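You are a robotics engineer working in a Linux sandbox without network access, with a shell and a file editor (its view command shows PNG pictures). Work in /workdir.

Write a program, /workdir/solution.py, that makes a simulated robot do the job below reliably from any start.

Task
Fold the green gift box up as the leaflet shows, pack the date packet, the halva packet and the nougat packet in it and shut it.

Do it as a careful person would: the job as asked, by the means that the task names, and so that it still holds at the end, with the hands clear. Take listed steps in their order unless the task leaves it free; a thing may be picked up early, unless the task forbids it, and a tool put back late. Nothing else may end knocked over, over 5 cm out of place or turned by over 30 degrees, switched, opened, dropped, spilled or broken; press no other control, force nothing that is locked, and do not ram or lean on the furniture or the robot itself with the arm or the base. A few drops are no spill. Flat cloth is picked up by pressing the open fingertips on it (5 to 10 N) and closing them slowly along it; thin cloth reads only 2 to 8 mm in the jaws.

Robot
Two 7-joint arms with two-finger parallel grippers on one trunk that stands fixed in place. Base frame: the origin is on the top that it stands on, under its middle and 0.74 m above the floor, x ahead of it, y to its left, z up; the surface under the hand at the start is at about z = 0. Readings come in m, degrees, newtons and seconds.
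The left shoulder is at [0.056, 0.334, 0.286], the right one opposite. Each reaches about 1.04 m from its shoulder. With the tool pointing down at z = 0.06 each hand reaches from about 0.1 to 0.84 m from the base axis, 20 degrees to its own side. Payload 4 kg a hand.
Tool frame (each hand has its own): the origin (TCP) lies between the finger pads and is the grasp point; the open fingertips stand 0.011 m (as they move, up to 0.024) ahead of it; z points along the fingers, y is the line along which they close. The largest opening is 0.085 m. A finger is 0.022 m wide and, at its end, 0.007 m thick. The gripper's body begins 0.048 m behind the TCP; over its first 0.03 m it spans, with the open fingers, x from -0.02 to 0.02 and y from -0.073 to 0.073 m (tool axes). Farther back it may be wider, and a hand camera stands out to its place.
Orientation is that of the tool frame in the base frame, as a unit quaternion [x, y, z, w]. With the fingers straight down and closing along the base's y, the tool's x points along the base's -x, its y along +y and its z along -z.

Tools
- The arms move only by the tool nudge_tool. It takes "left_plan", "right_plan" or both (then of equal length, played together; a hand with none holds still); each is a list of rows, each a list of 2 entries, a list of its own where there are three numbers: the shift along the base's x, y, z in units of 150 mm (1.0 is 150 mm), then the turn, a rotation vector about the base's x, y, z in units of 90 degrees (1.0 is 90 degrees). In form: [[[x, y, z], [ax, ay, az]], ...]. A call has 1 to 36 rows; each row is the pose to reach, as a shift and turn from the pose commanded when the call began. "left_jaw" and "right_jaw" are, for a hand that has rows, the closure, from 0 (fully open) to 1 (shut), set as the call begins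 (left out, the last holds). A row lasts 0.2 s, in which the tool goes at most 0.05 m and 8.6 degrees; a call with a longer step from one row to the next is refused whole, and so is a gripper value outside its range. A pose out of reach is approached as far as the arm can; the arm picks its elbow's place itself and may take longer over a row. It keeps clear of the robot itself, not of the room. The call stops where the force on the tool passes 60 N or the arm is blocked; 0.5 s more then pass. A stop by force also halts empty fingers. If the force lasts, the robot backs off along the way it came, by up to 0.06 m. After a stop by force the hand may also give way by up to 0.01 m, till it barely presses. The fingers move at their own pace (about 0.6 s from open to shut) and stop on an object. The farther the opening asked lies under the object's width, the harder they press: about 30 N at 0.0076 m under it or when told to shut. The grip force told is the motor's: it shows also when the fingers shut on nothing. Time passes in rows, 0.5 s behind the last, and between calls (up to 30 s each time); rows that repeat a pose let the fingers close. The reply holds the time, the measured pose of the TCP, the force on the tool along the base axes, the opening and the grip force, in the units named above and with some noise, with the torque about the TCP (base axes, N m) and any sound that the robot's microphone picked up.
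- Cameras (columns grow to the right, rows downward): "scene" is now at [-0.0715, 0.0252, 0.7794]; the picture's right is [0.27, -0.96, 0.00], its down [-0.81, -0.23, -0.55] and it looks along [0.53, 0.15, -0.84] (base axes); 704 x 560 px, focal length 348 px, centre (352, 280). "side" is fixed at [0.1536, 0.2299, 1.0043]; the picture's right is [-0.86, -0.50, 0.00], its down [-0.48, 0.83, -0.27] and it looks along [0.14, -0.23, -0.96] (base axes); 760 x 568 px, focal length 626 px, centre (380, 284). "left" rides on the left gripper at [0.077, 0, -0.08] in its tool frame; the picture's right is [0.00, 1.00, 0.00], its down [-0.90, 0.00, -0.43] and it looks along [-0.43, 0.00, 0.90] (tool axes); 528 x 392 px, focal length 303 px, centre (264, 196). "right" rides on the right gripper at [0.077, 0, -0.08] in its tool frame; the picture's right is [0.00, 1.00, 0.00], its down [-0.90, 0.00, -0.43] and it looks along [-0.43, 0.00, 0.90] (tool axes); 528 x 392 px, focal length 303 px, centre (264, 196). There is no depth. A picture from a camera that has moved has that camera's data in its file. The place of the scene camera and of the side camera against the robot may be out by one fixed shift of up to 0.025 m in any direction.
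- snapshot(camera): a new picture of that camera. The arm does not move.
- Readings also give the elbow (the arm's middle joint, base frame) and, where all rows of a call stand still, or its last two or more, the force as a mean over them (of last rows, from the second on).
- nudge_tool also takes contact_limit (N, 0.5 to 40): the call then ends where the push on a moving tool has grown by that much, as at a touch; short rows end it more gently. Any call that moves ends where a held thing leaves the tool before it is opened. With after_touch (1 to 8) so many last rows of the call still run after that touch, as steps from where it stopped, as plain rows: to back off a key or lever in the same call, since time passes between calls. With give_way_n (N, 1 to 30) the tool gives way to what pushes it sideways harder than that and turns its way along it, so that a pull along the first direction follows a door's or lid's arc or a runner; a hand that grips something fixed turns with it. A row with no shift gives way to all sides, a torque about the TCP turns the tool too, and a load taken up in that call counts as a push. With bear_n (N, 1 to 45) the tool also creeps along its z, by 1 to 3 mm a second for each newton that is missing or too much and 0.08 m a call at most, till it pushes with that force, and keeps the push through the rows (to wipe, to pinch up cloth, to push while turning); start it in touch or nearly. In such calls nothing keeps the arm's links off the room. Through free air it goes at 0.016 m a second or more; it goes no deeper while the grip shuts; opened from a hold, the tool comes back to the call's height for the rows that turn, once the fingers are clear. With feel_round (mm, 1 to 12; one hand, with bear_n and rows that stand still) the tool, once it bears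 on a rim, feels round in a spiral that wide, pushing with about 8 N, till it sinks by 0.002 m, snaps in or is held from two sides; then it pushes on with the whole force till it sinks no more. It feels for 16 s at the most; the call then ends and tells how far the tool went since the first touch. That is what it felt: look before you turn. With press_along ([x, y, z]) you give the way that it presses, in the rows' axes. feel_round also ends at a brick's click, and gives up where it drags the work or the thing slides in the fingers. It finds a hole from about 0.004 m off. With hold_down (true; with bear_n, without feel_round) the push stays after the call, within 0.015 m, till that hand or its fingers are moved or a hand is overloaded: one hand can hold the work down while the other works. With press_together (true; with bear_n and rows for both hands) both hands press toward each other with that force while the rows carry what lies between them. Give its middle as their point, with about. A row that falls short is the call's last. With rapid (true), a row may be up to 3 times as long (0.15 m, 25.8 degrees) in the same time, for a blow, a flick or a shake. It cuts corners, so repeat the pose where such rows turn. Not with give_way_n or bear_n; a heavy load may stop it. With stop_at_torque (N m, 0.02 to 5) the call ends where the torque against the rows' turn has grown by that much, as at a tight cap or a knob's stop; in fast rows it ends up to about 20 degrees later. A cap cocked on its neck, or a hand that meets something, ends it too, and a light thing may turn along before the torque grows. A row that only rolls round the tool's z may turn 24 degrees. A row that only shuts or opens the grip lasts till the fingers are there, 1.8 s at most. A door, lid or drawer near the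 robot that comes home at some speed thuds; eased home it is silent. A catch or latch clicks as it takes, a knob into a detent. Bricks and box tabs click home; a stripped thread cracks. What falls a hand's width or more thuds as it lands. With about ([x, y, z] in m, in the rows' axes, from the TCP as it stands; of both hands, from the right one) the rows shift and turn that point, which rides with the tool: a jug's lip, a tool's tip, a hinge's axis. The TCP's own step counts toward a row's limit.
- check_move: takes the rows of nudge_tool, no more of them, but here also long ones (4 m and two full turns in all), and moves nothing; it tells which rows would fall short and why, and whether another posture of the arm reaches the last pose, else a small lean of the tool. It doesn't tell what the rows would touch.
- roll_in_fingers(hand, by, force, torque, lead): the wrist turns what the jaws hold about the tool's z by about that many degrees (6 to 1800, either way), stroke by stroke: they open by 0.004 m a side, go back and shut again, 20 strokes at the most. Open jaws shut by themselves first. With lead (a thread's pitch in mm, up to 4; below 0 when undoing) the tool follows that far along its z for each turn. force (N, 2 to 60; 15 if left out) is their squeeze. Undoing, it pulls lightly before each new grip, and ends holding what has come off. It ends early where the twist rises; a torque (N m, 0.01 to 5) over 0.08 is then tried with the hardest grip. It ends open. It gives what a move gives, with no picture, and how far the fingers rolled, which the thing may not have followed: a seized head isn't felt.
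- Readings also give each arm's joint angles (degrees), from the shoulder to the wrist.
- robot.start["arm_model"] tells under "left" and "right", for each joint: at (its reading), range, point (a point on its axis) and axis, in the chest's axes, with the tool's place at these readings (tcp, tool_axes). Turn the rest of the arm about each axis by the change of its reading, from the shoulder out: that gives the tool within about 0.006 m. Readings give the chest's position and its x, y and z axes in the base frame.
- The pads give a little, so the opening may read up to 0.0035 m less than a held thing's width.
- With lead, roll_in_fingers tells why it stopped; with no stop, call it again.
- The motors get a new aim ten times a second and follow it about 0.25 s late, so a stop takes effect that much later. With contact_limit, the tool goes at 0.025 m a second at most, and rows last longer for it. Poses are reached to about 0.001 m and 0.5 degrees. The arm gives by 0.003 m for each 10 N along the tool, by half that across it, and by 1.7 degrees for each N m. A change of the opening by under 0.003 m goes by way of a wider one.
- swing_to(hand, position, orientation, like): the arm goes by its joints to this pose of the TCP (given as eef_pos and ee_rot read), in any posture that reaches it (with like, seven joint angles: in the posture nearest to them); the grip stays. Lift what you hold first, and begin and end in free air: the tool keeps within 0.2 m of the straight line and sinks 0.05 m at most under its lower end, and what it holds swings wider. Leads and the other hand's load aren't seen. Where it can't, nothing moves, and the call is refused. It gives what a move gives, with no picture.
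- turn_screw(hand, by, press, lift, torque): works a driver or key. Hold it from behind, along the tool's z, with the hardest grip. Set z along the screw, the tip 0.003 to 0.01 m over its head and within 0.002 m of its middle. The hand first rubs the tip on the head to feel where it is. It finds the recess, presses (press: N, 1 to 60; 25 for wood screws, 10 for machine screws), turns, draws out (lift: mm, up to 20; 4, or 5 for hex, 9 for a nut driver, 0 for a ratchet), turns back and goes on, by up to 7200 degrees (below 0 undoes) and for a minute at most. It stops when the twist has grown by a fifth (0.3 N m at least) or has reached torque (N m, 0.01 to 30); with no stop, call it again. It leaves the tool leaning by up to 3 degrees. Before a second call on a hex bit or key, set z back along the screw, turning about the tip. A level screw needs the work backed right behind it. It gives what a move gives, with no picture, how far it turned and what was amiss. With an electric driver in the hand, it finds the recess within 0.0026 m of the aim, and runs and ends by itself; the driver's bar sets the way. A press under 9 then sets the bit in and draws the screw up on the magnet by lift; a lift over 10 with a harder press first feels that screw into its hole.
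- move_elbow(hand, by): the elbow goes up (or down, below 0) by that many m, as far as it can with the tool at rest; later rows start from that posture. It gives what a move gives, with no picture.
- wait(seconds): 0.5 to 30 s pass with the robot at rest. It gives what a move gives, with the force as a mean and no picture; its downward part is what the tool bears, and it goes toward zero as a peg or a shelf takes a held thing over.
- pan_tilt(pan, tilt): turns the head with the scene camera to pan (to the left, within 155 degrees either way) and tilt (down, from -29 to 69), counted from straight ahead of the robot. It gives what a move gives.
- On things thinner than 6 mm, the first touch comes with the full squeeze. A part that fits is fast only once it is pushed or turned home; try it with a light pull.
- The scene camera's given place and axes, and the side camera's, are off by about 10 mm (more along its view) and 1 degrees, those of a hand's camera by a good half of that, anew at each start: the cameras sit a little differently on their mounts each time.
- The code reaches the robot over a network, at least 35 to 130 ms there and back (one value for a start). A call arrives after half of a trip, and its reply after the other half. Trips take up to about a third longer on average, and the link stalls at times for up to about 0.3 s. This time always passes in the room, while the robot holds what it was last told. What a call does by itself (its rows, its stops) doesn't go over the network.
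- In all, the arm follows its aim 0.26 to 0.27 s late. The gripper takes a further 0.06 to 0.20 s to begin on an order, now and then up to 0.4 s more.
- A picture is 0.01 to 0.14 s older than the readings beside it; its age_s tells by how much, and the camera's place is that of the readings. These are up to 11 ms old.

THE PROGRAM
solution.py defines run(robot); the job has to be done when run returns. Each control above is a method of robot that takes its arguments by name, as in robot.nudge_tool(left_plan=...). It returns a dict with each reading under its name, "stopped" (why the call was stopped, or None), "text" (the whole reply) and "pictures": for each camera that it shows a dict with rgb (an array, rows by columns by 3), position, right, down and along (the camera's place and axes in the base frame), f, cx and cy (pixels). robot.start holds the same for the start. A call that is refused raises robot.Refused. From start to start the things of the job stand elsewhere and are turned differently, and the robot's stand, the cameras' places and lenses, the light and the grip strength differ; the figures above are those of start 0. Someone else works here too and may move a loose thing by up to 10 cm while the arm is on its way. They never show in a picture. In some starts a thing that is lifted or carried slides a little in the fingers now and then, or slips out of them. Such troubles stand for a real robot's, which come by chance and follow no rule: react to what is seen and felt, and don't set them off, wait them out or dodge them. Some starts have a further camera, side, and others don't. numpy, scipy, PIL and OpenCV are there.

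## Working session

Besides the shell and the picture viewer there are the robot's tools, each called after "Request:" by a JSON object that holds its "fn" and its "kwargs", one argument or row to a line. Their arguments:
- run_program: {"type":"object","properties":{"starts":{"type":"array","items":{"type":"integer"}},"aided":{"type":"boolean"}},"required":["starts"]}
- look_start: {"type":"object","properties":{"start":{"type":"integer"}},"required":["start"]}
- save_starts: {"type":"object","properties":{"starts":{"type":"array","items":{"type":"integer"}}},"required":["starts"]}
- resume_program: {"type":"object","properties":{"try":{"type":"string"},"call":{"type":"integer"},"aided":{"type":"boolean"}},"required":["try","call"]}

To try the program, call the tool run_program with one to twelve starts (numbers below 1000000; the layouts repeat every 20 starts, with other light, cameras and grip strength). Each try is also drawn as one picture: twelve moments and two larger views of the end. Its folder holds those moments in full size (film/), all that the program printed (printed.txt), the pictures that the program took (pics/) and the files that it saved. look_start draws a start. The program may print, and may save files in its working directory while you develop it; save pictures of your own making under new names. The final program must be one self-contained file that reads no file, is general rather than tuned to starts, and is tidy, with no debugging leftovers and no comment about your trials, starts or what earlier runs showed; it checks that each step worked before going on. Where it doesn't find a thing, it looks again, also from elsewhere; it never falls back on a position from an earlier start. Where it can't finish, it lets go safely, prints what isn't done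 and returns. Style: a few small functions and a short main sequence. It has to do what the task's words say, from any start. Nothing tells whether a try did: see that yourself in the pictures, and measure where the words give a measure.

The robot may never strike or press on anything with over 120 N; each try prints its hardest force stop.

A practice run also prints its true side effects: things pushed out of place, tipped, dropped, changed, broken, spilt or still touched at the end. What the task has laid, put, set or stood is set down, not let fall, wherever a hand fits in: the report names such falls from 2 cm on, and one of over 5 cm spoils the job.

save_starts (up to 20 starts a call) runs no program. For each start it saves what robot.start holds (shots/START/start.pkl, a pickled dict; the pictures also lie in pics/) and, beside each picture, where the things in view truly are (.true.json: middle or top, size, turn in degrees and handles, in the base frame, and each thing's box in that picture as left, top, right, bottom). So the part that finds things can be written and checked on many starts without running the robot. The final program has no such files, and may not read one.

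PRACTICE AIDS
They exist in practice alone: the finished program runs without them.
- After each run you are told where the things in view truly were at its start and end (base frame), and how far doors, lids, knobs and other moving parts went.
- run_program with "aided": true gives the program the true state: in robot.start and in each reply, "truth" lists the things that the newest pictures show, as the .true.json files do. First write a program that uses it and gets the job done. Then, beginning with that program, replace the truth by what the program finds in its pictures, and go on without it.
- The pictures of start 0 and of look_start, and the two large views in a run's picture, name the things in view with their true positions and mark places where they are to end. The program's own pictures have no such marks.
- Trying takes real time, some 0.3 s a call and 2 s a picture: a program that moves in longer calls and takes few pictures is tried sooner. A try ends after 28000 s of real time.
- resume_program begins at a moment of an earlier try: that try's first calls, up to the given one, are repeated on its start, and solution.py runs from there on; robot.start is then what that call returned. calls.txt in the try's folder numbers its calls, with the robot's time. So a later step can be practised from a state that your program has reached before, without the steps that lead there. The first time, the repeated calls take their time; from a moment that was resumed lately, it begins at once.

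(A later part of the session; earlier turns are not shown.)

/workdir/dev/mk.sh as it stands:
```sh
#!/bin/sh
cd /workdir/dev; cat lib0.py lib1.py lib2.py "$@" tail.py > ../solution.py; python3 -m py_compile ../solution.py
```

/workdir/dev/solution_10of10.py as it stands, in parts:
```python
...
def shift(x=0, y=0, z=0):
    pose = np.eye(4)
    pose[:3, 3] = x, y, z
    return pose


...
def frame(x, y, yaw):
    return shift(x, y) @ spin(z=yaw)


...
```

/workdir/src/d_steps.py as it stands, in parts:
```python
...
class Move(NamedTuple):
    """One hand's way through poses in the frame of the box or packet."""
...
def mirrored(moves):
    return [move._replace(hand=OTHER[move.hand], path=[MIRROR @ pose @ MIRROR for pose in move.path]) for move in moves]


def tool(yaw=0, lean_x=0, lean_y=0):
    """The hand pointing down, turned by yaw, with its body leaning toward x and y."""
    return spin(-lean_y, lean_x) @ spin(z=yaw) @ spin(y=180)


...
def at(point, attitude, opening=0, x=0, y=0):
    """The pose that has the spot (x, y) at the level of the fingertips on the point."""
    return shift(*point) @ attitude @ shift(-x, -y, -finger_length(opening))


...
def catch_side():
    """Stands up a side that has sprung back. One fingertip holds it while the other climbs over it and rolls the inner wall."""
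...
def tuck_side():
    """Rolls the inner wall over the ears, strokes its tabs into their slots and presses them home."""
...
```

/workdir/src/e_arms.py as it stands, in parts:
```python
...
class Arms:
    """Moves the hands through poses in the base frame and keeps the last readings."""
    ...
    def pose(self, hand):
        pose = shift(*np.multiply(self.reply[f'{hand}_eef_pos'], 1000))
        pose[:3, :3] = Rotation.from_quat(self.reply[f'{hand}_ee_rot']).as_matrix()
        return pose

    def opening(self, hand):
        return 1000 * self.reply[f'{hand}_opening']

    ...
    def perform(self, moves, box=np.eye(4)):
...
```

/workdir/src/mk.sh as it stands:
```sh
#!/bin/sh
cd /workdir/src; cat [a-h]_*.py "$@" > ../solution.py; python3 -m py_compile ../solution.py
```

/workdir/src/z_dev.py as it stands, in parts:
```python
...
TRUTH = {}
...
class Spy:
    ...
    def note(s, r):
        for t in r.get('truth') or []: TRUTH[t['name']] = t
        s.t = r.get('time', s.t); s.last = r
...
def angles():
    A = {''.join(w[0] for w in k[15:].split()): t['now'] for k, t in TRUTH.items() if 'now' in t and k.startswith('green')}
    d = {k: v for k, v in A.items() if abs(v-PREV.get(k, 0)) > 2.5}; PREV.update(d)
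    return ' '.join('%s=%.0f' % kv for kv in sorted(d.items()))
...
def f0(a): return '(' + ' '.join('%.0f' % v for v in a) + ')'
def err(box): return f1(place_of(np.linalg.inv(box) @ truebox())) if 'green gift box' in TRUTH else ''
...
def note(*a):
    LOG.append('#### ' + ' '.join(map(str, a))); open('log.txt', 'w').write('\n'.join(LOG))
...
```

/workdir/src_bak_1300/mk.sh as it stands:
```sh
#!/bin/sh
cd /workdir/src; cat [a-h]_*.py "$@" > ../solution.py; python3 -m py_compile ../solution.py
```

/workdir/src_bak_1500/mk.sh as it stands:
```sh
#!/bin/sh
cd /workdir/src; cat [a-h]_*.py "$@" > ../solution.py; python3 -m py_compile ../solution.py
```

Request:
{"fn": "resume_program", "kwargs": {
  "try": "096_start231",
  "call": 173,
  "aided": true
}}

```text
start 231: the program ran to its end; ended at 518 s after 23 calls; force stops 0; side effects: gift box is still touched; picture: runs/098_start231/film.png
truly, at the start (base frame, m): green gift box middle [0.312, 0.048, 0.002], turned -87.0 degrees; date packet middle [0.45, 0.331, 0.011], turned -91.0 degrees; green gift box inside top [0.316, 0.048, 0.003], turned -87.0 degrees; halva packet middle [0.443, -0.114, 0.01], turned 66.0 degrees; nougat packet middle [0.071, -0.116, 0.01], turned 41.0 degrees; green gift box left lid wing middle [0.481, 0.166, 0.002], turned to 0.0 degrees (shut 90.0, open 0.0); green gift box left back ear middle [0.392, 0.174, 0.002], turned to 0.0 degrees (shut 90.0, open 0.0); green gift box left inner wall middle [0.301, 0.24, 0.002], turned to 0.0 degrees (shut 90.0, open 0.0); green gift box left wall top middle [0.303, 0.208, 0.002], turned to 0.0 degrees (shut 90.0, open 0.0); box leaflet middle [0.711, 0.099, 0.143], turned -90.0 degrees; green gift box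 left outer wall middle [0.305, 0.175, 0.002], turned to -0.0 degrees (shut 90.0, open 0.0); green gift box right back ear middle [0.405, -0.068, 0.002], turned to 0.0 degrees (shut 90.0, open 0.0); green gift box right lid wing middle [0.493, -0.051, 0.002], turned to 0.0 degrees (shut 90.0, open 0.0); brass thumb nut middle [0.495, -0.205, 0.007], turned 0.0 degrees; tea glass middle [0.42, -0.28, 0.038], turned 0.0 degrees; green gift box lid middle [0.486, 0.057, 0.002], turned to -0.0 degrees (shut 90.0, open 0.0)
truly, at the end (base frame, m): green gift box middle [0.33, 0.102, 0.002], turned -91.0 degrees; date packet middle [0.45, 0.331, 0.011], turned -91.0 degrees; green gift box inside top [0.334, 0.102, 0.003], turned -91.0 degrees; halva packet middle [0.089, 0.18, 0.01], turned 29.0 degrees; nougat packet middle [0.071, -0.116, 0.01], turned 41.0 degrees; green gift box left back ear middle [0.366, 0.197, 0.032], turned to 89.2 degrees (shut 90.0, open 0.0); green gift box left front ear middle [0.298, 0.198, 0.029], turned to 89.5 degrees (shut 90.0, open 0.0); green gift box left outer wall middle [0.331, 0.23, 0.002], turned to 0.7 degrees (shut 90.0, open 0.0); green gift box back wall middle [0.391, 0.101, 0.031], turned to 84.4 degrees (shut 90.0, open 0.0); green gift box front wall middle [0.271, 0.103, 0.03], turned to 90.6 degrees (shut 90.0, open 0.0); green gift box left wall top middle [0.331, 0.262, 0.002], turned to -0.0 degrees (shut 90.0, open 0.0); green gift box left inner wall middle [0.332, 0.294, 0.003], turned to -0.0 degrees (shut 90.0, open 0.0); green gift box left lid wing middle [0.434, 0.209, 0.103], turned to 0.0 degrees (shut 90.0, open 0.0); green gift box lid middle [0.432, 0.101, 0.102], turned to -35.7 degrees (shut 90.0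, open 0.0); green gift box right inner wall middle [0.329, 0.011, 0.031], turned to 91.4 degrees (shut 90.0, open 0.0); green gift box right wall top middle [0.329, 0.007, 0.06], turned to 87.9 degrees (shut 90.0, open 0.0)
truly, parts that move: green gift box left lid wing turns from 90 (shut) to 0 (open) degrees: 0 at the start, 0 to 0 on the way, 0 at the end; green gift box left back ear turns from 90 (shut) to 0 (open) degrees: 0 at the start, 0 to 89.3 on the way, 89.2 at the end; green gift box left inner wall turns from 90 (shut) to 0 (open) degrees: 0 at the start, 0 to 0 on the way, -0 at the end; green gift box left wall top turns from 90 (shut) to 0 (open) degrees: 0 at the start, 0 to 0 on the way, -0 at the end; green gift box left outer wall turns from 90 (shut) to 0 (open) degrees: -0 at the start, -0 to 0.8 on the way, 0.7 at the end; green gift box right back ear turns from 90 (shut) to 0 (open) degrees: 0 at the start, 0 to 90.3 on the way, 90.2 at the end; green gift box right lid wing turns from 90 (shut) to 0 (open) degrees: 0 at the start, 0 to 0 on the way, 0 at the end; green gift box lid turns from 90 (shut) to 0 (open) degrees: -0 at the start, -35.7 to -0 on the way, -35.7 at the end
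4 (-0.4 1.6 0.1) riw=45 row=90 rwt=60 (1 0 3) 56.2 None 0
5 (-0.4 1.6 0.1) riw=53 rwt=68 (-0 1 1) 46.0 None 0
6 (-0.4 1.6 0.1) riw=63 rwt=79 (1 0 2) 36.8 None 0
7 (-0.4 1.6 0.1) riw=69 rwt=89 (1 0 2) 26.0 None 0
8 (-0.4 1.6 0.1) riw=73 (-1 0 0) 21.6 None 0
9 (-0.4 1.6 0.1) riw=99 rwt=70 (1 -2 -0) 16.2 None 0
10 (-0.4 0.6 -0.9) rwt=79 (1 -4 18) 10.0 None 0
11 (-0.4 0.6 -0.9)  (0 1 0) 15.9 None 0
12 (-0.4 0.6 -0.9) riw=96 rwt=84 (0 -1 13) 9.6 None 2
13 (-0.4 0.6 -0.9)  (0 1 1) 44.7 None 2
14 (-0.4 0.6 -0.9)  (-0 -1 -0) 4.2 None 2
15 (-0.4 0.6 -0.9) riw=92 rwt=89 (-4 -3 24) 4.2 None 2
16 (-0.4 0.6 -0.9) bw=84 (-1 0 -0) 4.2 None 2
```

```bash
cd /workdir; cp dev/solution_v4.py solution.py; md5sum solution.py; sed -n 1,30p runs/098_start231/calls.txt | tr '\n' ';'; echo; tail -25 runs/098_start231/calls.txt | tr '\n' ';'
```

```text
167e3d17f7d5e4c45ada93fd648d32bd  solution.py
1 0.8 s nudge_tool;2 3.7 s nudge_tool;3 9.6 s swing_to;4 17.1 s swing_to;5 17.2 s snapshot;6 21.4 s nudge_tool;7 21.5 s snapshot;8 24.5 s nudge_tool;9 24.6 s snapshot;10 27.8 s nudge_tool;11 27.9 s snapshot;12 28.7 s nudge_tool;13 32.6 s nudge_tool;14 36.0 s swing_to;15 37.5 s swing_to;16 40.6 s nudge_tool;17 40.7 s snapshot;18 43.8 s nudge_tool;19 43.9 s snapshot;20 46.9 s nudge_tool;21 47.0 s snapshot;22 47.9 s nudge_tool;23 51.1 s nudge_tool;24 52.1 s swing_to;25 54.4 s swing_to;26 54.9 s snapshot;27 56.2 s snapshot;28 59.5 s snapshot;29 70.2 s check_move;30 72.3 s nudge_tool;
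172 472.1 s nudge_tool;173 472.2 s snapshot;174 475.5 s nudge_tool;175 480.5 s nudge_tool;176 482.1 s nudge_tool;177 482.2 s snapshot;178 485.1 s nudge_tool;179 488.1 s nudge_tool;180 490.7 s nudge_tool;181 492.0 s nudge_tool;182 493.2 s nudge_tool;183 494.4 s nudge_tool;184 495.9 s nudge_tool;185 498.0 s nudge_tool;186 498.8 s nudge_tool;187 500.7 s nudge_tool;188 502.4 s nudge_tool;189 503.6 s nudge_tool;190 505.9 s nudge_tool;191 508.7 s nudge_tool;192 512.7 s nudge_tool;193 513.8 s nudge_tool;194 514.8 s nudge_tool;195 516.6 s nudge_tool;196 518.2 s nudge_tool;
```

```bash
cd /workdir; cat > src/x8.py <<'E'

def run(robot):
    robot = Spy(robot); arms = Arms(robot); box = frame(330.1, 102.1, -0.7)
    robot.snapshot(camera='scene'); print(angles())
    for k, move in enumerate(mirrored([*catch_side(), *tuck_side()])):
        n = robot.n; arms.perform([move], box); f = arms.reply['right_ft_force']; o = arms.opening('right'); s = arms.reply['stopped']
        if k: print(k + 3, robot.n - n, err(box), angles(), f0(f), '%.1f'%o, 'z%.0f' % (arms.pose('right')[2, 3] - 24.4), s and s[:20], arms.clicks)
    note('end')
E
cd src; ./mk.sh z_dev.py x8.py
```

```text
(no output)
```

Request:
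{"fn": "resume_program", "kwargs": {
  "try": "096_start231",
  "call": 206,
  "aided": true
}}

```text
start 231: the program ran to its end; ended at 576 s after 18 calls; force stops 0; side effects: gift box is still touched; picture: runs/099_start231/film.png
truly, at the start (base frame, m): green gift box middle [0.312, 0.048, 0.002], turned -87.0 degrees; date packet middle [0.45, 0.331, 0.011], turned -91.0 degrees; green gift box inside top [0.316, 0.048, 0.003], turned -87.0 degrees; halva packet middle [0.443, -0.114, 0.01], turned 66.0 degrees; nougat packet middle [0.071, -0.116, 0.01], turned 41.0 degrees; green gift box left lid wing middle [0.481, 0.166, 0.002], turned to 0.0 degrees (shut 90.0, open 0.0); green gift box left back ear middle [0.392, 0.174, 0.002], turned to 0.0 degrees (shut 90.0, open 0.0); green gift box left inner wall middle [0.301, 0.24, 0.002], turned to 0.0 degrees (shut 90.0, open 0.0); green gift box left wall top middle [0.303, 0.208, 0.002], turned to 0.0 degrees (shut 90.0, open 0.0); box leaflet middle [0.711, 0.099, 0.143], turned -90.0 degrees; green gift box left outer wall middle [0.305, 0.175, 0.002], turned to -0.0 degrees (shut 90.0, open 0.0); green gift box right back ear middle [0.405, -0.068, 0.002], turned to 0.0 degrees (shut 90.0, open 0.0); green gift box right lid wing middle [0.493, -0.051, 0.002], turned to 0.0 degrees (shut 90.0, open 0.0); brass thumb nut middle [0.495, -0.205, 0.007], turned 0.0 degrees; tea glass middle [0.42, -0.28, 0.038], turned 0.0 degrees; green gift box lid middle [0.486, 0.057, 0.002], turned to -0.0 degrees (shut 90.0, open 0.0)
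truly, at the end (base frame, m): green gift box middle [0.33, 0.102, 0.002], turned -91.0 degrees; date packet middle [0.45, 0.331, 0.011], turned -91.0 degrees; green gift box inside top [0.334, 0.102, 0.003], turned -91.0 degrees; halva packet middle [0.089, 0.18, 0.01], turned 29.0 degrees; nougat packet middle [0.071, -0.116, 0.01], turned 41.0 degrees; green gift box left back ear middle [0.368, 0.197, 0.033], turned to 89.2 degrees (shut 90.0, open 0.0); green gift box left front ear middle [0.298, 0.197, 0.029], turned to 89.5 degrees (shut 90.0, open 0.0); green gift box left outer wall middle [0.331, 0.229, 0.002], turned to 0.8 degrees (shut 90.0, open 0.0); green gift box back wall middle [0.393, 0.101, 0.03], turned to 81.9 degrees (shut 90.0, open 0.0); green gift box front wall middle [0.271, 0.103, 0.03], turned to 89.9 degrees (shut 90.0, open 0.0); green gift box left wall top middle [0.332, 0.262, 0.002], turned to -0.0 degrees (shut 90.0, open 0.0); green gift box left lid wing middle [0.439, 0.209, 0.101], turned to 0.0 degrees (shut 90.0, open 0.0); green gift box left inner wall middle [0.332, 0.294, 0.003], turned to -0.0 degrees (shut 90.0, open 0.0); green gift box lid middle [0.437, 0.101, 0.1], turned to -35.8 degrees (shut 90.0, open 0.0); green gift box right back ear middle [0.366, 0.006, 0.033], turned to 88.1 degrees (shut 90.0, open 0.0); green gift box right front ear middle [0.296, 0.007, 0.029], turned to 88.9 degrees (shut 90.0, open 0.0)
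truly, parts that move: green gift box left lid wing turns from 90 (shut) to 0 (open) degrees: 0 at the start, 0 to 0 on the way, 0 at the end; green gift box left back ear turns from 90 (shut) to 0 (open) degrees: 0 at the start, 0 to 89.3 on the way, 89.2 at the end; green gift box left inner wall turns from 90 (shut) to 0 (open) degrees: 0 at the start, 0 to 0 on the way, -0 at the end; green gift box left wall top turns from 90 (shut) to 0 (open) degrees: 0 at the start, 0 to 0 on the way, -0 at the end; green gift box left outer wall turns from 90 (shut) to 0 (open) degrees: -0 at the start, -0 to 1.5 on the way, 0.8 at the end; green gift box right back ear turns from 90 (shut) to 0 (open) degrees: 0 at the start, 0 to 101.5 on the way, 88.1 at the end; green gift box right lid wing turns from 90 (shut) to 0 (open) degrees: 0 at the start, 0 to 0 on the way, 0 at the end; green gift box lid turns from 90 (shut) to 0 (open) degrees: -0 at the start, -35.8 to -0 on the way, -35.8 at the end
bw=82 fw=90 l=-36 lbe=89 lfe=90 rbe=87 rfe=89
4 2 (-0.1 -0.1 0.7) riw=73 row=74 rwt=42 (1 0 -0) 56.6 z43 None 0
5 1 (-0.1 -0.1 0.7) riw=80 row=90 (-0 -1 2) 47.3 z34 None 0
6 1 (-0.1 -0.1 -0.3) rbe=90 riw=90 rwt=51 (2 -2 3) 37.8 z22 None 0
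7 1 (-0.1 -0.1 -0.3) riw=100 rwt=57 (1 -2 3) 28.8 z16 None 0
8 1 (-0.1 -0.1 0.7) riw=103 (0 -0 0) 25.0 z20 None 0
9 1 (-0.1 -0.1 -0.3) riw=116 (-1 -3 -5) 13.5 z25 None 0
10 1 (-0.1 -0.1 -0.3) rwt=63 (0 -5 4) 9.4 z4 None 0
11 1 (-0.1 -0.1 -0.3) riw=112 rwt=55 (-2 1 -2) 16.3 z30 None 0
12 1 (-0.1 -0.1 -0.3) rwt=67 (-1 -5 13) 9.3 z6 None 0
13 1 (-0.1 -0.1 -0.3) rbe=86 riw=70 row=52 rwt=39 (0 -0 0) 45.0 z86 None 0
14 1 (-0.1 -0.1 -0.3) riw=75 (-0 -0 0) 3.6 z67 None 0
15 2 (-0.1 -0.1 -0.3) rbe=102 riw=83 row=60 rwt=35 (-3 7 22) 3.6 z61 None 0
16 2 (-0.1 -0.1 -0.3) rbe=88 riw=70 row=52 (-0 -1 -1) 3.6 z220 None 0
```

```bash
cd /workdir; cp dev/solution_v4.py solution.py
```

```text
(no output)
```

```bash
cd /workdir; grep -n "contact_limit" runs/099_start231/log.txt | cut -c1-420; cat > src/x8.py <<'E'

def A(): return ' '.join('%.0f' % TRUTH['green gift box right ' + n]['now'] for n in ('outer wall', 'wall top', 'inner wall'))
def run(robot):
    robot = Spy(robot); arms = Arms(robot); box = frame(330.1, 102.1, -0.7)
    def do(tag, *moves):
        arms.perform(mirrored(moves), box); r = arms.reply
        print(tag, A(), f0(r['right_ft_force']), 'o%.1f g%.0f z%.0f' % (arms.opening('right'), r['right_gripper_force'], arms.pose('right')[2, 3] - 24.4), r['stopped'] and r['stopped'][:12], arms.clicks)
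    def stroke(opening, y, heights, limit=40, step=6, lean=0):
        return Move('left', [at((0, y, z), tool(0, 0, lean)) for z in heights], opening, step=step, limit=limit if opening < 10 else None)
    do('std', *catch_side(), *list(tuck_side())[:6])
    for o, top in ((2, 30), (2, 50), (7.5, 50), (0, 18)):
        do('up', stroke(13, 94.5, [8] * 3 + [top]))
        do('sq%s' % o, stroke(o, 94.5, [top] * 4, None))
        do(' half', stroke(o, 94.5, [top - 10]))
        do(' down', stroke(o, 94.5, [2]))
        if arms.clicks: break
    note('end')
E
cd src; ./mk.sh z_dev.py x8.py
```

```text
10:10 nudge_tool t=559.6 {'contact_limit': 40, 'right_jaw': 0.9} | time: 559.6; left_eef_pos: [0.3358, 0.1593, 0.0283]; left_ee_rot: [0.738, 0.666, -0.102, 0.05]; left_ft_force: [-1.0, 1.5, 18.6]; left_still pressing with: 20; left_wrist_torque: [0.14, -0.02, -0.01]; left_opening: 0.0014; left_gripper_force: 0.1; left_joint angles: [7.0, 35.9, -16.4, 130.1, -12.8, 15.9, -92.2]; left_elbow: [0.3036, 0.3059, 0.628]; ri
12:12 nudge_tool t=565.4 {'contact_limit': 40, 'right_jaw': 0.9294117647058824} | time: 565.4; left_eef_pos: [0.3358, 0.1594, 0.0281]; left_ee_rot: [0.738, 0.666, -0.102, 0.05]; left_ft_force: [-1.1, 1.2, 18.6]; left_still pressing with: 20; left_wrist_torque: [0.15, 0.0, -0.01]; left_opening: 0.0014; left_gripper_force: 0.3; left_joint angles: [7.0, 35.9, -16.3, 130.1, -12.8, 15.9, -92.2]; left_elbow: [0.3036, 0.305
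```

Request:
{"fn": "resume_program", "kwargs": {
  "try": "096_start231",
  "call": 206,
  "aided": true
}}

```text
start 231: the program crashed; ended at 562 s after 10 calls; force stops 0; side effects: gift box is still touched; gift box right side is still touched; gift box right inner is still touched; picture: runs/100_start231/film.png
truly, at the start (base frame, m): green gift box middle [0.312, 0.048, 0.002], turned -87.0 degrees; date packet middle [0.45, 0.331, 0.011], turned -91.0 degrees; green gift box inside top [0.316, 0.048, 0.003], turned -87.0 degrees; halva packet middle [0.443, -0.114, 0.01], turned 66.0 degrees; nougat packet middle [0.071, -0.116, 0.01], turned 41.0 degrees; green gift box left lid wing middle [0.481, 0.166, 0.002], turned to 0.0 degrees (shut 90.0, open 0.0); green gift box left back ear middle [0.392, 0.174, 0.002], turned to 0.0 degrees (shut 90.0, open 0.0); green gift box left inner wall middle [0.301, 0.24, 0.002], turned to 0.0 degrees (shut 90.0, open 0.0); green gift box left wall top middle [0.303, 0.208, 0.002], turned to 0.0 degrees (shut 90.0, open 0.0); box leaflet middle [0.711, 0.099, 0.143], turned -90.0 degrees; green gift box left outer wall middle [0.305, 0.175, 0.002], turned to -0.0 degrees (shut 90.0, open 0.0); green gift box right back ear middle [0.405, -0.068, 0.002], turned to 0.0 degrees (shut 90.0, open 0.0); green gift box right lid wing middle [0.493, -0.051, 0.002], turned to 0.0 degrees (shut 90.0, open 0.0); brass thumb nut middle [0.495, -0.205, 0.007], turned 0.0 degrees; tea glass middle [0.42, -0.28, 0.038], turned 0.0 degrees; green gift box lid middle [0.486, 0.057, 0.002], turned to -0.0 degrees (shut 90.0, open 0.0)
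truly, at the end (base frame, m): green gift box middle [0.33, 0.102, 0.002], turned -90.0 degrees; date packet middle [0.45, 0.331, 0.011], turned -91.0 degrees; green gift box inside top [0.334, 0.102, 0.003], turned -90.0 degrees; halva packet middle [0.089, 0.18, 0.01], turned 29.0 degrees; nougat packet middle [0.071, -0.116, 0.01], turned 41.0 degrees; green gift box right inner wall middle [0.33, 0.01, 0.034], turned to 117.3 degrees (shut 90.0, open 0.0); green gift box right outer wall middle [0.33, 0.004, 0.031], turned to 90.3 degrees (shut 90.0, open 0.0); green gift box right wall top middle [0.33, 0.007, 0.061], turned to 62.4 degrees (shut 90.0, open 0.0); green gift box right front ear middle [0.297, 0.007, 0.029], turned to 89.8 degrees (shut 90.0, open 0.0); green gift box left back ear middle [0.368, 0.197, 0.032], turned to 89.2 degrees (shut 90.0, open 0.0); green gift box left front ear middle [0.298, 0.197, 0.029], turned to 89.5 degrees (shut 90.0, open 0.0); green gift box left outer wall middle [0.331, 0.23, 0.002], turned to 0.9 degrees (shut 90.0, open 0.0); green gift box back wall middle [0.393, 0.102, 0.03], turned to 82.4 degrees (shut 90.0, open 0.0); green gift box front wall middle [0.272, 0.103, 0.03], turned to 90.2 degrees (shut 90.0, open 0.0); green gift box left wall top middle [0.332, 0.262, 0.002], turned to -0.0 degrees (shut 90.0, open 0.0); green gift box right lid wing middle [0.436, -0.007, 0.102], turned to -0.0 degrees (shut 90.0, open 0.0)
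truly, parts that move: green gift box left lid wing turns from 90 (shut) to 0 (open) degrees: 0 at the start, 0 to 0 on the way, 0 at the end; green gift box left back ear turns from 90 (shut) to 0 (open) degrees: 0 at the start, 0 to 89.2 on the way, 89.2 at the end; green gift box left inner wall turns from 90 (shut) to 0 (open) degrees: 0 at the start, 0 to 0 on the way, -0 at the end; green gift box left wall top turns from 90 (shut) to 0 (open) degrees: 0 at the start, 0 to 0 on the way, -0 at the end; green gift box left outer wall turns from 90 (shut) to 0 (open) degrees: -0 at the start, -0 to 1.5 on the way, 0.9 at the end; green gift box right back ear turns from 90 (shut) to 0 (open) degrees: 0 at the start, 0 to 0 on the way, 0 at the end; green gift box right lid wing turns from 90 (shut) to 0 (open) degrees: 0 at the start, 0 to 0 on the way, -0 at the end; green gift box lid turns from 90 (shut) to 0 (open) degrees: -0 at the start, -35.7 to -0 on the way, -35.7 at the end
Traceback (most recent call last):
  File "solution.py", line 1524, in run
    do('std', *catch_side(), *list(tuck_side())[:6])
    ~~^^^^^^^^^^^^^^^^^^^^^^^^^^^^^^^^^^^^^^^^^^^^^^
  File "solution.py", line 1521, in do
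    print(tag, A(), f0(r['right_ft_force']), 'o%.1f g%.0f z%.0f' % (arms.opening('right'), r['right_gripper_force'], arms.pose('right')[2, 3] - 24.4), r['stopped'] and r['stopped'][:12], arms.clicks)
               ~^^
  File "solution.py", line 1516, in A
    def A(): return ' '.join('%.0f' % TRUTH['green gift box right ' + n]['now'] for n in ('outer wall', 'wall top', 'inner wall'))
                    ~~~~~~~~^^^^^^^^^^^^^^^^^^^^^^^^^^^^^^^^^^^^^^^^^^^^^^^^^^^^^^^^^^^^^^^^^^^^^^^^^^^^^^^^^^^^^^^^^^^^^^^^^^^^^^
  File "solution.py", line 1516, in <genexpr>
    def A(): return ' '.join('%.0f' % TRUTH['green gift box right ' + n]['now'] for n in ('outer wall', 'wall top', 'inner wall'))
                                      ~~~~~^^^^^^^^^^^^^^^^^^^^^^^^^^^^^
KeyError: 'green gift box right wall top'
```

```bash
cd /workdir; cp dev/solution_v4.py solution.py
```

```text
(no output)
```

```bash
cd /workdir; python3 - <<'E'
s=open('src/x8.py').read().split('\n')
s[1]="def A(): d = {''.join(w[0] for w in k[15:].split()): t['now'] for k, t in TRUTH.items() if 'now' in t}; return f0([d.get(k, -1) for k in ('row', 'rwt', 'riw', 'bw')])"
open('src/x8.py','w').write('\n'.join(s))
E
cd src; ./mk.sh z_dev.py x8.py
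```

```text
(no output)
```

Request:
{"fn": "resume_program", "kwargs": {
  "try": "096_start231",
  "call": 206,
  "aided": true
}}

```text
start 231: the program ran to its end; ended at 589 s after 27 calls; force stops 0; side effects: gift box is still touched; gift box right side is still touched; gift box right inner is still touched; picture: runs/101_start231/film.png
truly, at the start (base frame, m): green gift box middle [0.312, 0.048, 0.002], turned -87.0 degrees; date packet middle [0.45, 0.331, 0.011], turned -91.0 degrees; green gift box inside top [0.316, 0.048, 0.003], turned -87.0 degrees; halva packet middle [0.443, -0.114, 0.01], turned 66.0 degrees; nougat packet middle [0.071, -0.116, 0.01], turned 41.0 degrees; green gift box left lid wing middle [0.481, 0.166, 0.002], turned to 0.0 degrees (shut 90.0, open 0.0); green gift box left back ear middle [0.392, 0.174, 0.002], turned to 0.0 degrees (shut 90.0, open 0.0); green gift box left inner wall middle [0.301, 0.24, 0.002], turned to 0.0 degrees (shut 90.0, open 0.0); green gift box left wall top middle [0.303, 0.208, 0.002], turned to 0.0 degrees (shut 90.0, open 0.0); box leaflet middle [0.711, 0.099, 0.143], turned -90.0 degrees; green gift box left outer wall middle [0.305, 0.175, 0.002], turned to -0.0 degrees (shut 90.0, open 0.0); green gift box right back ear middle [0.405, -0.068, 0.002], turned to 0.0 degrees (shut 90.0, open 0.0); green gift box right lid wing middle [0.493, -0.051, 0.002], turned to 0.0 degrees (shut 90.0, open 0.0); brass thumb nut middle [0.495, -0.205, 0.007], turned 0.0 degrees; tea glass middle [0.42, -0.28, 0.038], turned 0.0 degrees; green gift box lid middle [0.486, 0.057, 0.002], turned to -0.0 degrees (shut 90.0, open 0.0)
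truly, at the end (base frame, m): green gift box middle [0.33, 0.102, 0.002], turned -91.0 degrees; date packet middle [0.45, 0.331, 0.011], turned -91.0 degrees; green gift box inside top [0.334, 0.102, 0.003], turned -91.0 degrees; halva packet middle [0.089, 0.18, 0.01], turned 29.0 degrees; nougat packet middle [0.071, -0.116, 0.01], turned 41.0 degrees; green gift box right inner wall middle [0.33, 0.01, 0.034], turned to 116.2 degrees (shut 90.0, open 0.0); green gift box right outer wall middle [0.33, 0.004, 0.031], turned to 90.3 degrees (shut 90.0, open 0.0); green gift box right wall top middle [0.33, 0.007, 0.061], turned to 63.6 degrees (shut 90.0, open 0.0); green gift box right front ear middle [0.296, 0.007, 0.029], turned to 89.8 degrees (shut 90.0, open 0.0); green gift box left back ear middle [0.368, 0.197, 0.032], turned to 89.1 degrees (shut 90.0, open 0.0); green gift box left front ear middle [0.298, 0.197, 0.03], turned to 89.5 degrees (shut 90.0, open 0.0); green gift box left outer wall middle [0.332, 0.229, 0.002], turned to 0.5 degrees (shut 90.0, open 0.0); green gift box back wall middle [0.393, 0.101, 0.03], turned to 82.8 degrees (shut 90.0, open 0.0); green gift box front wall middle [0.271, 0.103, 0.03], turned to 89.4 degrees (shut 90.0, open 0.0); green gift box left wall top middle [0.332, 0.262, 0.002], turned to -0.0 degrees (shut 90.0, open 0.0); green gift box right lid wing middle [0.436, -0.007, 0.102], turned to -0.0 degrees (shut 90.0, open 0.0)
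truly, parts that move: green gift box left lid wing turns from 90 (shut) to 0 (open) degrees: 0 at the start, 0 to 0 on the way, 0 at the end; green gift box left back ear turns from 90 (shut) to 0 (open) degrees: 0 at the start, 0 to 89.2 on the way, 89.1 at the end; green gift box left inner wall turns from 90 (shut) to 0 (open) degrees: 0 at the start, 0 to 0 on the way, -0 at the end; green gift box left wall top turns from 90 (shut) to 0 (open) degrees: 0 at the start, 0 to 0 on the way, -0 at the end; green gift box left outer wall turns from 90 (shut) to 0 (open) degrees: -0 at the start, -0 to 0.9 on the way, 0.5 at the end; green gift box right back ear turns from 90 (shut) to 0 (open) degrees: 0 at the start, 0 to 0 on the way, 0 at the end; green gift box right lid wing turns from 90 (shut) to 0 (open) degrees: 0 at the start, 0 to 0 on the way, -0 at the end; green gift box lid turns from 90 (shut) to 0 (open) degrees: -0 at the start, -35.9 to -0 on the way, -35.9 at the end
std (90 -1 116 83) (-1 -0 7) o9.6 g9 z3 None 0
up (90 -1 118 82) (-0 2 -2) o13.3 g1 z28 None 0
sq2 (90 -1 120 82) (0 2 -1) o9.1 g16 z28 None 0
 half (90 -1 119 82) (-5 -3 22) o9.1 g17 z28 None 0
 down (90 -1 114 83) (-2 -4 23) o9.1 g18 z13 None 0
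up (89 -1 107 82) (1 2 -2) o14.0 g2 z49 None 0
sq2 (90 -1 123 82) (0 0 1) o9.8 g20 z49 None 0
 half (90 -1 122 82) (-2 -6 22) o8.9 g19 z48 None 0
 down (90 -1 109 83) (0 -4 26) o8.9 g20 z14 None 0
up (89 -1 108 83) (0 2 -1) o13.9 g3 z49 None 0
sq7.5 (90 -1 123 83) (-0 1 -0) o9.5 g16 z49 None 0
 half (90 -1 119 83) (-3 -2 18) o9.2 g14 z48 None 0
 down (90 -1 109 83) (-1 -2 19) o9.4 g16 z10 None 0
up (90 -1 114 83) (0 1 -1) o12.7 g1 z16 None 0
sq0 (90 -1 117 83) (0 1 0) o9.0 g28 z17 None 0
 half (90 -1 117 83) (-3 -5 23) o9.0 g28 z16 None 0
 down (90 -1 116 83) (-5 -6 35) o9.0 g28 z16 None 0
```

```bash
cd /workdir; cp dev/solution_v4.py solution.py
```

```text
(no output)
```

```bash
cd /workdir; cat > src/x8.py <<'E'

def A(): d = {''.join(w[0] for w in k[15:].split()): t['now'] for k, t in TRUTH.items() if 'now' in t}; return f0([d.get(k, -1) for k in ('row', 'rwt', 'riw', 'bw', 'l', 'rlw')])
def run(robot):
    robot = Spy(robot); arms = Arms(robot); box = frame(330.1, 102.1, -0.7); robot.snapshot(camera='scene')
    def do(tag, *moves):
        arms.perform(mirrored(moves), box); r = arms.reply
        print(tag, A(), err(box), f0(r['right_ft_force']), r['right_wrist_torque'], 'o%.1f g%.0f z%.0f' % (arms.opening('right'), r['right_gripper_force'], (arms.pose('right') @ shift(z=24.4))[2, 3]), r['stopped'] and r['stopped'][:12], arms.clicks)
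    def P(x, z, lean): return at((x, 94.5, z), tool(0, lean))
    do('std', *catch_side(), *list(tuck_side())[:5])
    do('close', Move('left', [P(0, 26, 0)] * 3, 11, 6))
    do('lean', Move('left', [P(-38, 24, 38)], step=10))
    robot.snapshot(camera='scene')['pictures']['scene']['rgb']
    for z in (18, 14, 11, 8, 4):
        do('z%d' % z, Move('left', [P(-38, z, 38)], step=4, limit=30))
        if arms.reply['right_ft_force'][2] > 24: break
    robot.snapshot(camera='scene')['pictures']['scene']['rgb']
    note('end')
E
cd src; ./mk.sh z_dev.py x8.py
```

```text
(no output)
```

Request:
{"fn": "resume_program", "kwargs": {
  "try": "096_start231",
  "call": 206,
  "aided": true
}}

```text
start 231: the program ran to its end; ended at 568 s after 20 calls; force stops 0; side effects: gift box is still touched; gift box lid is still touched; gift box right dust is still touched; gift box right side is still touched; gift box right roll is still touched; gift box right inner is still touched; picture: runs/102_start231/film.png
truly, at the start (base frame, m): green gift box middle [0.312, 0.048, 0.002], turned -87.0 degrees; date packet middle [0.45, 0.331, 0.011], turned -91.0 degrees; green gift box inside top [0.316, 0.048, 0.003], turned -87.0 degrees; halva packet middle [0.443, -0.114, 0.01], turned 66.0 degrees; nougat packet middle [0.071, -0.116, 0.01], turned 41.0 degrees; green gift box left lid wing middle [0.481, 0.166, 0.002], turned to 0.0 degrees (shut 90.0, open 0.0); green gift box left back ear middle [0.392, 0.174, 0.002], turned to 0.0 degrees (shut 90.0, open 0.0); green gift box left inner wall middle [0.301, 0.24, 0.002], turned to 0.0 degrees (shut 90.0, open 0.0); green gift box left wall top middle [0.303, 0.208, 0.002], turned to 0.0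 degrees (shut 90.0, open 0.0); box leaflet middle [0.711, 0.099, 0.143], turned -90.0 degrees; green gift box left outer wall middle [0.305, 0.175, 0.002], turned to -0.0 degrees (shut 90.0, open 0.0); green gift box right back ear middle [0.405, -0.068, 0.002], turned to 0.0 degrees (shut 90.0, open 0.0); green gift box right lid wing middle [0.493, -0.051, 0.002], turned to 0.0 degrees (shut 90.0, open 0.0); brass thumb nut middle [0.495, -0.205, 0.007], turned 0.0 degrees; tea glass middle [0.42, -0.28, 0.038], turned 0.0 degrees; green gift box lid middle [0.486, 0.057, 0.002], turned to -0.0 degrees (shut 90.0, open 0.0)
truly, at the end (base frame, m): green gift box middle [0.329, 0.102, 0.002], turned -91.0 degrees; date packet middle [0.45, 0.331, 0.011], turned -91.0 degrees; green gift box inside top [0.333, 0.102, 0.003], turned -91.0 degrees; halva packet middle [0.089, 0.18, 0.01], turned 29.0 degrees; nougat packet middle [0.071, -0.116, 0.01], turned 41.0 degrees; green gift box right inner wall middle [0.328, 0.011, 0.033], turned to 108.9 degrees (shut 90.0, open 0.0); green gift box right outer wall middle [0.328, 0.004, 0.031], turned to 90.1 degrees (shut 90.0, open 0.0); green gift box right wall top middle [0.328, 0.007, 0.061], turned to 68.4 degrees (shut 90.0, open 0.0); green gift box left back ear middle [0.368, 0.197, 0.032], turned to 89.2 degrees (shut 90.0, open 0.0); green gift box left front ear middle [0.298, 0.198, 0.029], turned to 89.5 degrees (shut 90.0, open 0.0); green gift box left outer wall middle [0.332, 0.229, 0.002], turned to 0.8 degrees (shut 90.0, open 0.0); green gift box back wall middle [0.392, 0.101, 0.03], turned to 82.7 degrees (shut 90.0, open 0.0); green gift box front wall middle [0.271, 0.103, 0.03], turned to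 90.3 degrees (shut 90.0, open 0.0); green gift box left wall top middle [0.332, 0.262, 0.002], turned to -0.0 degrees (shut 90.0, open 0.0); green gift box left lid wing middle [0.44, 0.208, 0.1], turned to 0.0 degrees (shut 90.0, open 0.0); green gift box left inner wall middle [0.333, 0.294, 0.003], turned to -0.0 degrees (shut 90.0, open 0.0)
truly, parts that move: green gift box left lid wing turns from 90 (shut) to 0 (open) degrees: 0 at the start, 0 to 0 on the way, 0 at the end; green gift box left back ear turns from 90 (shut) to 0 (open) degrees: 0 at the start, 0 to 89.2 on the way, 89.2 at the end; green gift box left inner wall turns from 90 (shut) to 0 (open) degrees: 0 at the start, 0 to 0 on the way, -0 at the end; green gift box left wall top turns from 90 (shut) to 0 (open) degrees: 0 at the start, 0 to 0 on the way, -0 at the end; green gift box left outer wall turns from 90 (shut) to 0 (open) degrees: -0 at the start, -0 to 0.9 on the way, 0.8 at the end; green gift box right back ear turns from 90 (shut) to 0 (open) degrees: 0 at the start, 0 to 0 on the way, 0 at the end; green gift box right lid wing turns from 90 (shut) to 0 (open) degrees: 0 at the start, 0 to 0 on the way, -0 at the end; green gift box lid turns from 90 (shut) to 0 (open) degrees: -0 at the start, -35.7 to -0 on the way, -35.7 at the end
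std (90 -1 111 82 -36 -0) (-0.1 -0.1 -0.3) (1 -1 0) [-0.01, -0.04, 0.03] o15.4 g1 z25 None 0
close (90 -1 118 82 -36 -0) (-0.1 -0.1 -0.3) (0 0 0) [-0.03, -0.05, 0.01] o10.4 g2 z25 None 0
lean (90 -1 117 82 -36 -0) (-1.1 -0.1 -0.3) (0 2 -1) [0.05, -0.02, 0.01] o11.0 g1 z24 None 0
z18 (90 62 116 82 -36 -0) (-1.1 -0.1 -0.3) (-1 1 1) [0.03, 0.02, -0.01] o11.0 g0 z18 None 0
z14 (90 62 116 82 -36 -0) (-1.1 -0.1 -0.3) (0 0 2) [0.07, -0.19, -0.04] o11.0 g0 z14 None 0
z11 (90 62 115 82 -36 -0) (-1.1 -0.1 -0.3) (-2 1 7) [0.03, -0.24, -0.04] o11.0 g0 z13 None 0
z8 (90 65 113 82 -36 -0) (-1.1 -0.1 -0.3) (-2 -3 12) [0.05, -0.51, -0.06] o11.6 g1 z12 None 0
z4 (90 68 109 83 -36 -0) (-1.1 -0.1 -0.3) (-4 -3 20) [0.05, -0.77, -0.13] o11.6 g2 z11 None 0
```

```bash
cd /workdir; cp dev/solution_v4.py solution.py
```

```text
(no output)
```

```bash
cd /workdir; python3 - <<'E'
s=open('src/x8.py').read()
i=s.index("    do('close'")
s=s[:i]+'''    do('close', Move('left', [P(0, 26, 0)] * 3, 11.5, 6))
    do('lean', Move('left', [P(-43, 30, 42)], step=10))
    do('push', Move('left', [P(-43, 22, 42)], step=4, push=22))
    z = (arms.pose('right') @ shift(z=24.4))[2, 3] - 7
    do('again', Move('left', [P(-43, z, 42)] * 2, step=4))
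    for o in (8, 11.5, 5):
        do('o%s' % o, Move('left', [P(-43, z, 42)] * 3, o, step=4))
        if arms.clicks: break
        z -= 2
    robot.snapshot(camera='scene')['pictures']['scene']['rgb']
    note('end')
'''
open('src/x8.py','w').write(s)
E
cd src; ./mk.sh z_dev.py x8.py
```

```text
(no output)
```

Request:
{"fn": "resume_program", "kwargs": {
  "try": "096_start231",
  "call": 206,
  "aided": true
}}

```text
start 231: the program ran to its end; ended at 571 s after 19 calls; force stops 0; side effects: gift box is still touched; gift box lid is still touched; gift box right dust is still touched; gift box right side is still touched; gift box right roll is still touched; gift box right inner is still touched; picture: runs/103_start231/film.png
truly, at the start (base frame, m): green gift box middle [0.312, 0.048, 0.002], turned -87.0 degrees; date packet middle [0.45, 0.331, 0.011], turned -91.0 degrees; green gift box inside top [0.316, 0.048, 0.003], turned -87.0 degrees; halva packet middle [0.443, -0.114, 0.01], turned 66.0 degrees; nougat packet middle [0.071, -0.116, 0.01], turned 41.0 degrees; green gift box left lid wing middle [0.481, 0.166, 0.002], turned to 0.0 degrees (shut 90.0, open 0.0); green gift box left back ear middle [0.392, 0.174, 0.002], turned to 0.0 degrees (shut 90.0, open 0.0); green gift box left inner wall middle [0.301, 0.24, 0.002], turned to 0.0 degrees (shut 90.0, open 0.0); green gift box left wall top middle [0.303, 0.208, 0.002], turned to 0.0 degrees (shut 90.0, open 0.0); box leaflet middle [0.711, 0.099, 0.143], turned -90.0 degrees; green gift box left outer wall middle [0.305, 0.175, 0.002], turned to -0.0 degrees (shut 90.0, open 0.0); green gift box right back ear middle [0.405, -0.068, 0.002], turned to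 0.0 degrees (shut 90.0, open 0.0); green gift box right lid wing middle [0.493, -0.051, 0.002], turned to 0.0 degrees (shut 90.0, open 0.0); brass thumb nut middle [0.495, -0.205, 0.007], turned 0.0 degrees; tea glass middle [0.42, -0.28, 0.038], turned 0.0 degrees; green gift box lid middle [0.486, 0.057, 0.002], turned to -0.0 degrees (shut 90.0, open 0.0)
truly, at the end (base frame, m): green gift box middle [0.33, 0.102, 0.002], turned -91.0 degrees; date packet middle [0.45, 0.331, 0.011], turned -91.0 degrees; green gift box inside top [0.334, 0.102, 0.003], turned -91.0 degrees; halva packet middle [0.089, 0.18, 0.01], turned 29.0 degrees; nougat packet middle [0.071, -0.116, 0.01], turned 41.0 degrees; green gift box right inner wall middle [0.329, 0.011, 0.033], turned to 109.6 degrees (shut 90.0, open 0.0); green gift box right outer wall middle [0.329, 0.004, 0.031], turned to 90.3 degrees (shut 90.0, open 0.0); green gift box right wall top middle [0.329, 0.007, 0.061], turned to 69.0 degrees (shut 90.0, open 0.0); green gift box left back ear middle [0.368, 0.197, 0.032], turned to 89.2 degrees (shut 90.0, open 0.0); green gift box left front ear middle [0.298, 0.197, 0.029], turned to 89.5 degrees (shut 90.0, open 0.0); green gift box left outer wall middle [0.332, 0.229, 0.002], turned to 0.9 degrees (shut 90.0, open 0.0); green gift box back wall middle [0.393, 0.101, 0.03], turned to 82.8 degrees (shut 90.0, open 0.0); green gift box front wall middle [0.271, 0.103, 0.03], turned to 90.3 degrees (shut 90.0, open 0.0); green gift box left wall top middle [0.332, 0.262, 0.002], turned to -0.0 degrees (shut 90.0, open 0.0); green gift box left lid wing middle [0.442, 0.209, 0.098], turned to 0.0 degrees (shut 90.0, open 0.0); green gift box left inner wall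 middle [0.332, 0.294, 0.003], turned to -0.0 degrees (shut 90.0, open 0.0)
truly, parts that move: green gift box left lid wing turns from 90 (shut) to 0 (open) degrees: 0 at the start, 0 to 0 on the way, 0 at the end; green gift box left back ear turns from 90 (shut) to 0 (open) degrees: 0 at the start, 0 to 89.2 on the way, 89.2 at the end; green gift box left inner wall turns from 90 (shut) to 0 (open) degrees: 0 at the start, 0 to 0 on the way, -0 at the end; green gift box left wall top turns from 90 (shut) to 0 (open) degrees: 0 at the start, 0 to 0 on the way, -0 at the end; green gift box left outer wall turns from 90 (shut) to 0 (open) degrees: -0 at the start, -0 to 1.5 on the way, 0.9 at the end; green gift box right back ear turns from 90 (shut) to 0 (open) degrees: 0 at the start, 0 to 0 on the way, 0 at the end; green gift box right lid wing turns from 90 (shut) to 0 (open) degrees: 0 at the start, 0 to 0 on the way, -0 at the end; green gift box lid turns from 90 (shut) to 0 (open) degrees: -0 at the start, -41.8 to -0 on the way, -41.8 at the end
std (90 -1 116 82 -36 -0) (-0.1 -0.1 -0.3) (-1 -3 -5) [-0.03, 0.0, 0.06] o13.5 g3 z25 None 0
close (90 -1 117 82 -36 -0) (-0.1 -0.1 -0.3) (-1 2 1) [0.09, 0.01, -0.01] o12.4 g2 z25 None 0
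lean (90 -1 116 82 -36 -0) (-0.1 -0.1 -0.3) (1 2 1) [0.03, 0.0, -0.01] o12.4 g1 z30 None 0
push (90 -1 109 83 -38 -0) (-0.1 -0.1 -0.3) (-3 -2 22) [0.13, -0.98, -0.13] o12.4 g0 z15 None 0
again (90 -1 108 83 -41 -0) (-0.1 -0.1 -0.3) (-5 -6 37) [0.24, -1.95, -0.36] o12.4 g1 z14 None 0
o8 (90 -1 109 83 -42 -0) (-0.1 -0.1 -0.3) (-7 -9 39) [0.19, -2.96, -0.4] o11.4 g10 z14 None 0
o11.5 (90 -1 109 83 -42 -0) (-0.1 -0.1 -0.3) (-4 -6 42) [0.18, -2.04, -0.19] o11.5 g1 z14 None 0
o5 (90 -1 110 83 -42 -0) (-0.1 -0.1 -0.3) (-5 -11 50) [-0.08, -2.68, -0.09] o10.8 g16 z14 None 0
```

```bash
cd /workdir; cp dev/solution_v4.py solution.py
```

```text
(no output)
```

```bash
cd /workdir; python3 - <<'E'
s=open('src/x8.py').read()
i=s.index("    do('close'")
s=s[:i]+'''    do('lean', Move('left', [P(0, 26, 0), P(-43, 24, 40)], 12, 10))
    do('close', Move('left', [P(-43, 24, 40)] * 3, 8.5))
    for z in (16, 12, 8, 5, 2):
        do('z%s' % z, Move('left', [P(-43, z, 40)], step=4))
    robot.snapshot(camera='scene')['pictures']['scene']['rgb']
    note('end')
'''
open('src/x8.py','w').write(s)
E
cd src; ./mk.sh z_dev.py x8.py
```

```text
(no output)
```

Request:
{"fn": "resume_program", "kwargs": {
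  "try": "096_start231",
  "call": 206,
  "aided": true
}}

```text
start 231: the program ran to its end; ended at 569 s after 19 calls; force stops 0; side effects: gift box is still touched; gift box lid is still touched; gift box right dust is still touched; gift box right side is still touched; gift box right roll is still touched; gift box right inner is still touched; picture: runs/104_start231/film.png
truly, at the start (base frame, m): green gift box middle [0.312, 0.048, 0.002], turned -87.0 degrees; date packet middle [0.45, 0.331, 0.011], turned -91.0 degrees; green gift box inside top [0.316, 0.048, 0.003], turned -87.0 degrees; halva packet middle [0.443, -0.114, 0.01], turned 66.0 degrees; nougat packet middle [0.071, -0.116, 0.01], turned 41.0 degrees; green gift box left lid wing middle [0.481, 0.166, 0.002], turned to 0.0 degrees (shut 90.0, open 0.0); green gift box left back ear middle [0.392, 0.174, 0.002], turned to 0.0 degrees (shut 90.0, open 0.0); green gift box left inner wall middle [0.301, 0.24, 0.002], turned to 0.0 degrees (shut 90.0, open 0.0); green gift box left wall top middle [0.303, 0.208, 0.002], turned to 0.0 degrees (shut 90.0, open 0.0); box leaflet middle [0.711, 0.099, 0.143], turned -90.0 degrees; green gift box left outer wall middle [0.305, 0.175, 0.002], turned to -0.0 degrees (shut 90.0, open 0.0); green gift box right back ear middle [0.405, -0.068, 0.002], turned to 0.0 degrees (shut 90.0, open 0.0); green gift box right lid wing middle [0.493, -0.051, 0.002], turned to 0.0 degrees (shut 90.0, open 0.0); brass thumb nut middle [0.495, -0.205, 0.007], turned 0.0 degrees; tea glass middle [0.42, -0.28, 0.038], turned 0.0 degrees; green gift box lid middle [0.486, 0.057, 0.002], turned to -0.0 degrees (shut 90.0, open 0.0)
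truly, at the end (base frame, m): green gift box middle [0.329, 0.102, 0.002], turned -91.0 degrees; date packet middle [0.45, 0.331, 0.011], turned -91.0 degrees; green gift box inside top [0.333, 0.102, 0.003], turned -91.0 degrees; halva packet middle [0.089, 0.18, 0.01], turned 29.0 degrees; nougat packet middle [0.071, -0.116, 0.01], turned 41.0 degrees; green gift box right inner wall middle [0.328, 0.01, 0.033], turned to 106.8 degrees (shut 90.0, open 0.0); green gift box right outer wall middle [0.328, 0.004, 0.031], turned to 90.3 degrees (shut 90.0, open 0.0); green gift box right wall top middle [0.328, 0.007, 0.061], turned to 73.2 degrees (shut 90.0, open 0.0); green gift box left back ear middle [0.368, 0.197, 0.032], turned to 89.2 degrees (shut 90.0, open 0.0); green gift box left front ear middle [0.298, 0.198, 0.029], turned to 89.5 degrees (shut 90.0, open 0.0); green gift box left outer wall middle [0.332, 0.229, 0.002], turned to 0.8 degrees (shut 90.0, open 0.0); green gift box back wall middle [0.392, 0.101, 0.03], turned to 83.0 degrees (shut 90.0, open 0.0); green gift box front wall middle [0.271, 0.103, 0.03], turned to 90.3 degrees (shut 90.0, open 0.0); green gift box left wall top middle [0.332, 0.262, 0.002], turned to -0.0 degrees (shut 90.0, open 0.0); green gift box left lid wing middle [0.437, 0.209, 0.102], turned to 0.0 degrees (shut 90.0, open 0.0); green gift box lid middle [0.434, 0.1, 0.101], turned to -35.7 degrees (shut 90.0, open 0.0)
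truly, parts that move: green gift box left lid wing turns from 90 (shut) to 0 (open) degrees: 0 at the start, 0 to 0 on the way, 0 at the end; green gift box left back ear turns from 90 (shut) to 0 (open) degrees: 0 at the start, 0 to 89.2 on the way, 89.2 at the end; green gift box left inner wall turns from 90 (shut) to 0 (open) degrees: 0 at the start, 0 to 0 on the way, -0 at the end; green gift box left wall top turns from 90 (shut) to 0 (open) degrees: 0 at the start, 0 to 0 on the way, -0 at the end; green gift box left outer wall turns from 90 (shut) to 0 (open) degrees: -0 at the start, -0 to 0.9 on the way, 0.8 at the end; green gift box right back ear turns from 90 (shut) to 0 (open) degrees: 0 at the start, 0 to 0 on the way, 0 at the end; green gift box right lid wing turns from 90 (shut) to 0 (open) degrees: 0 at the start, 0 to 0 on the way, -0 at the end; green gift box lid turns from 90 (shut) to 0 (open) degrees: -0 at the start, -35.7 to -0 on the way, -35.7 at the end
std (90 -1 111 82 -36 -0) (-0.1 -0.1 -0.3) (1 -1 0) [-0.01, -0.04, 0.03] o15.4 g1 z25 None 0
lean (90 -1 114 82 -36 -0) (-1.1 -0.1 -0.3) (0 2 0) [0.01, -0.02, -0.04] o12.7 g0 z23 None 0
close (90 -1 118 82 -36 -0) (-1.1 -0.1 -0.3) (-0 -3 0) [-0.04, 0.05, -0.01] o9.3 g4 z23 None 0
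z16 (90 -1 117 82 -36 -0) (-1.1 -0.1 -0.3) (-0 -2 2) [0.01, 0.04, 0.01] o9.3 g4 z18 None 0
z12 (90 -1 117 82 -36 -0) (-1.1 -0.1 -0.3) (0 -2 7) [-0.02, 0.07, -0.08] o9.3 g4 z16 None 0
z8 (90 -1 114 83 -36 -0) (-1.1 -0.1 -0.3) (-0 -3 14) [-0.03, -0.18, 0.01] o9.3 g4 z14 None 0
z5 (90 -1 111 83 -36 -0) (-1.1 -0.1 -0.3) (-1 -5 18) [-0.15, -0.42, 0.01] o9.3 g5 z13 None 0
z2 (90 -1 107 83 -36 -0) (-1.1 -0.1 -0.3) (-3 -7 24) [-0.15, -0.67, 0.07] o9.3 g5 z13 None 0
```

```bash
cd /workdir; cp dev/solution_v4.py solution.py
```

```text
(no output)
```

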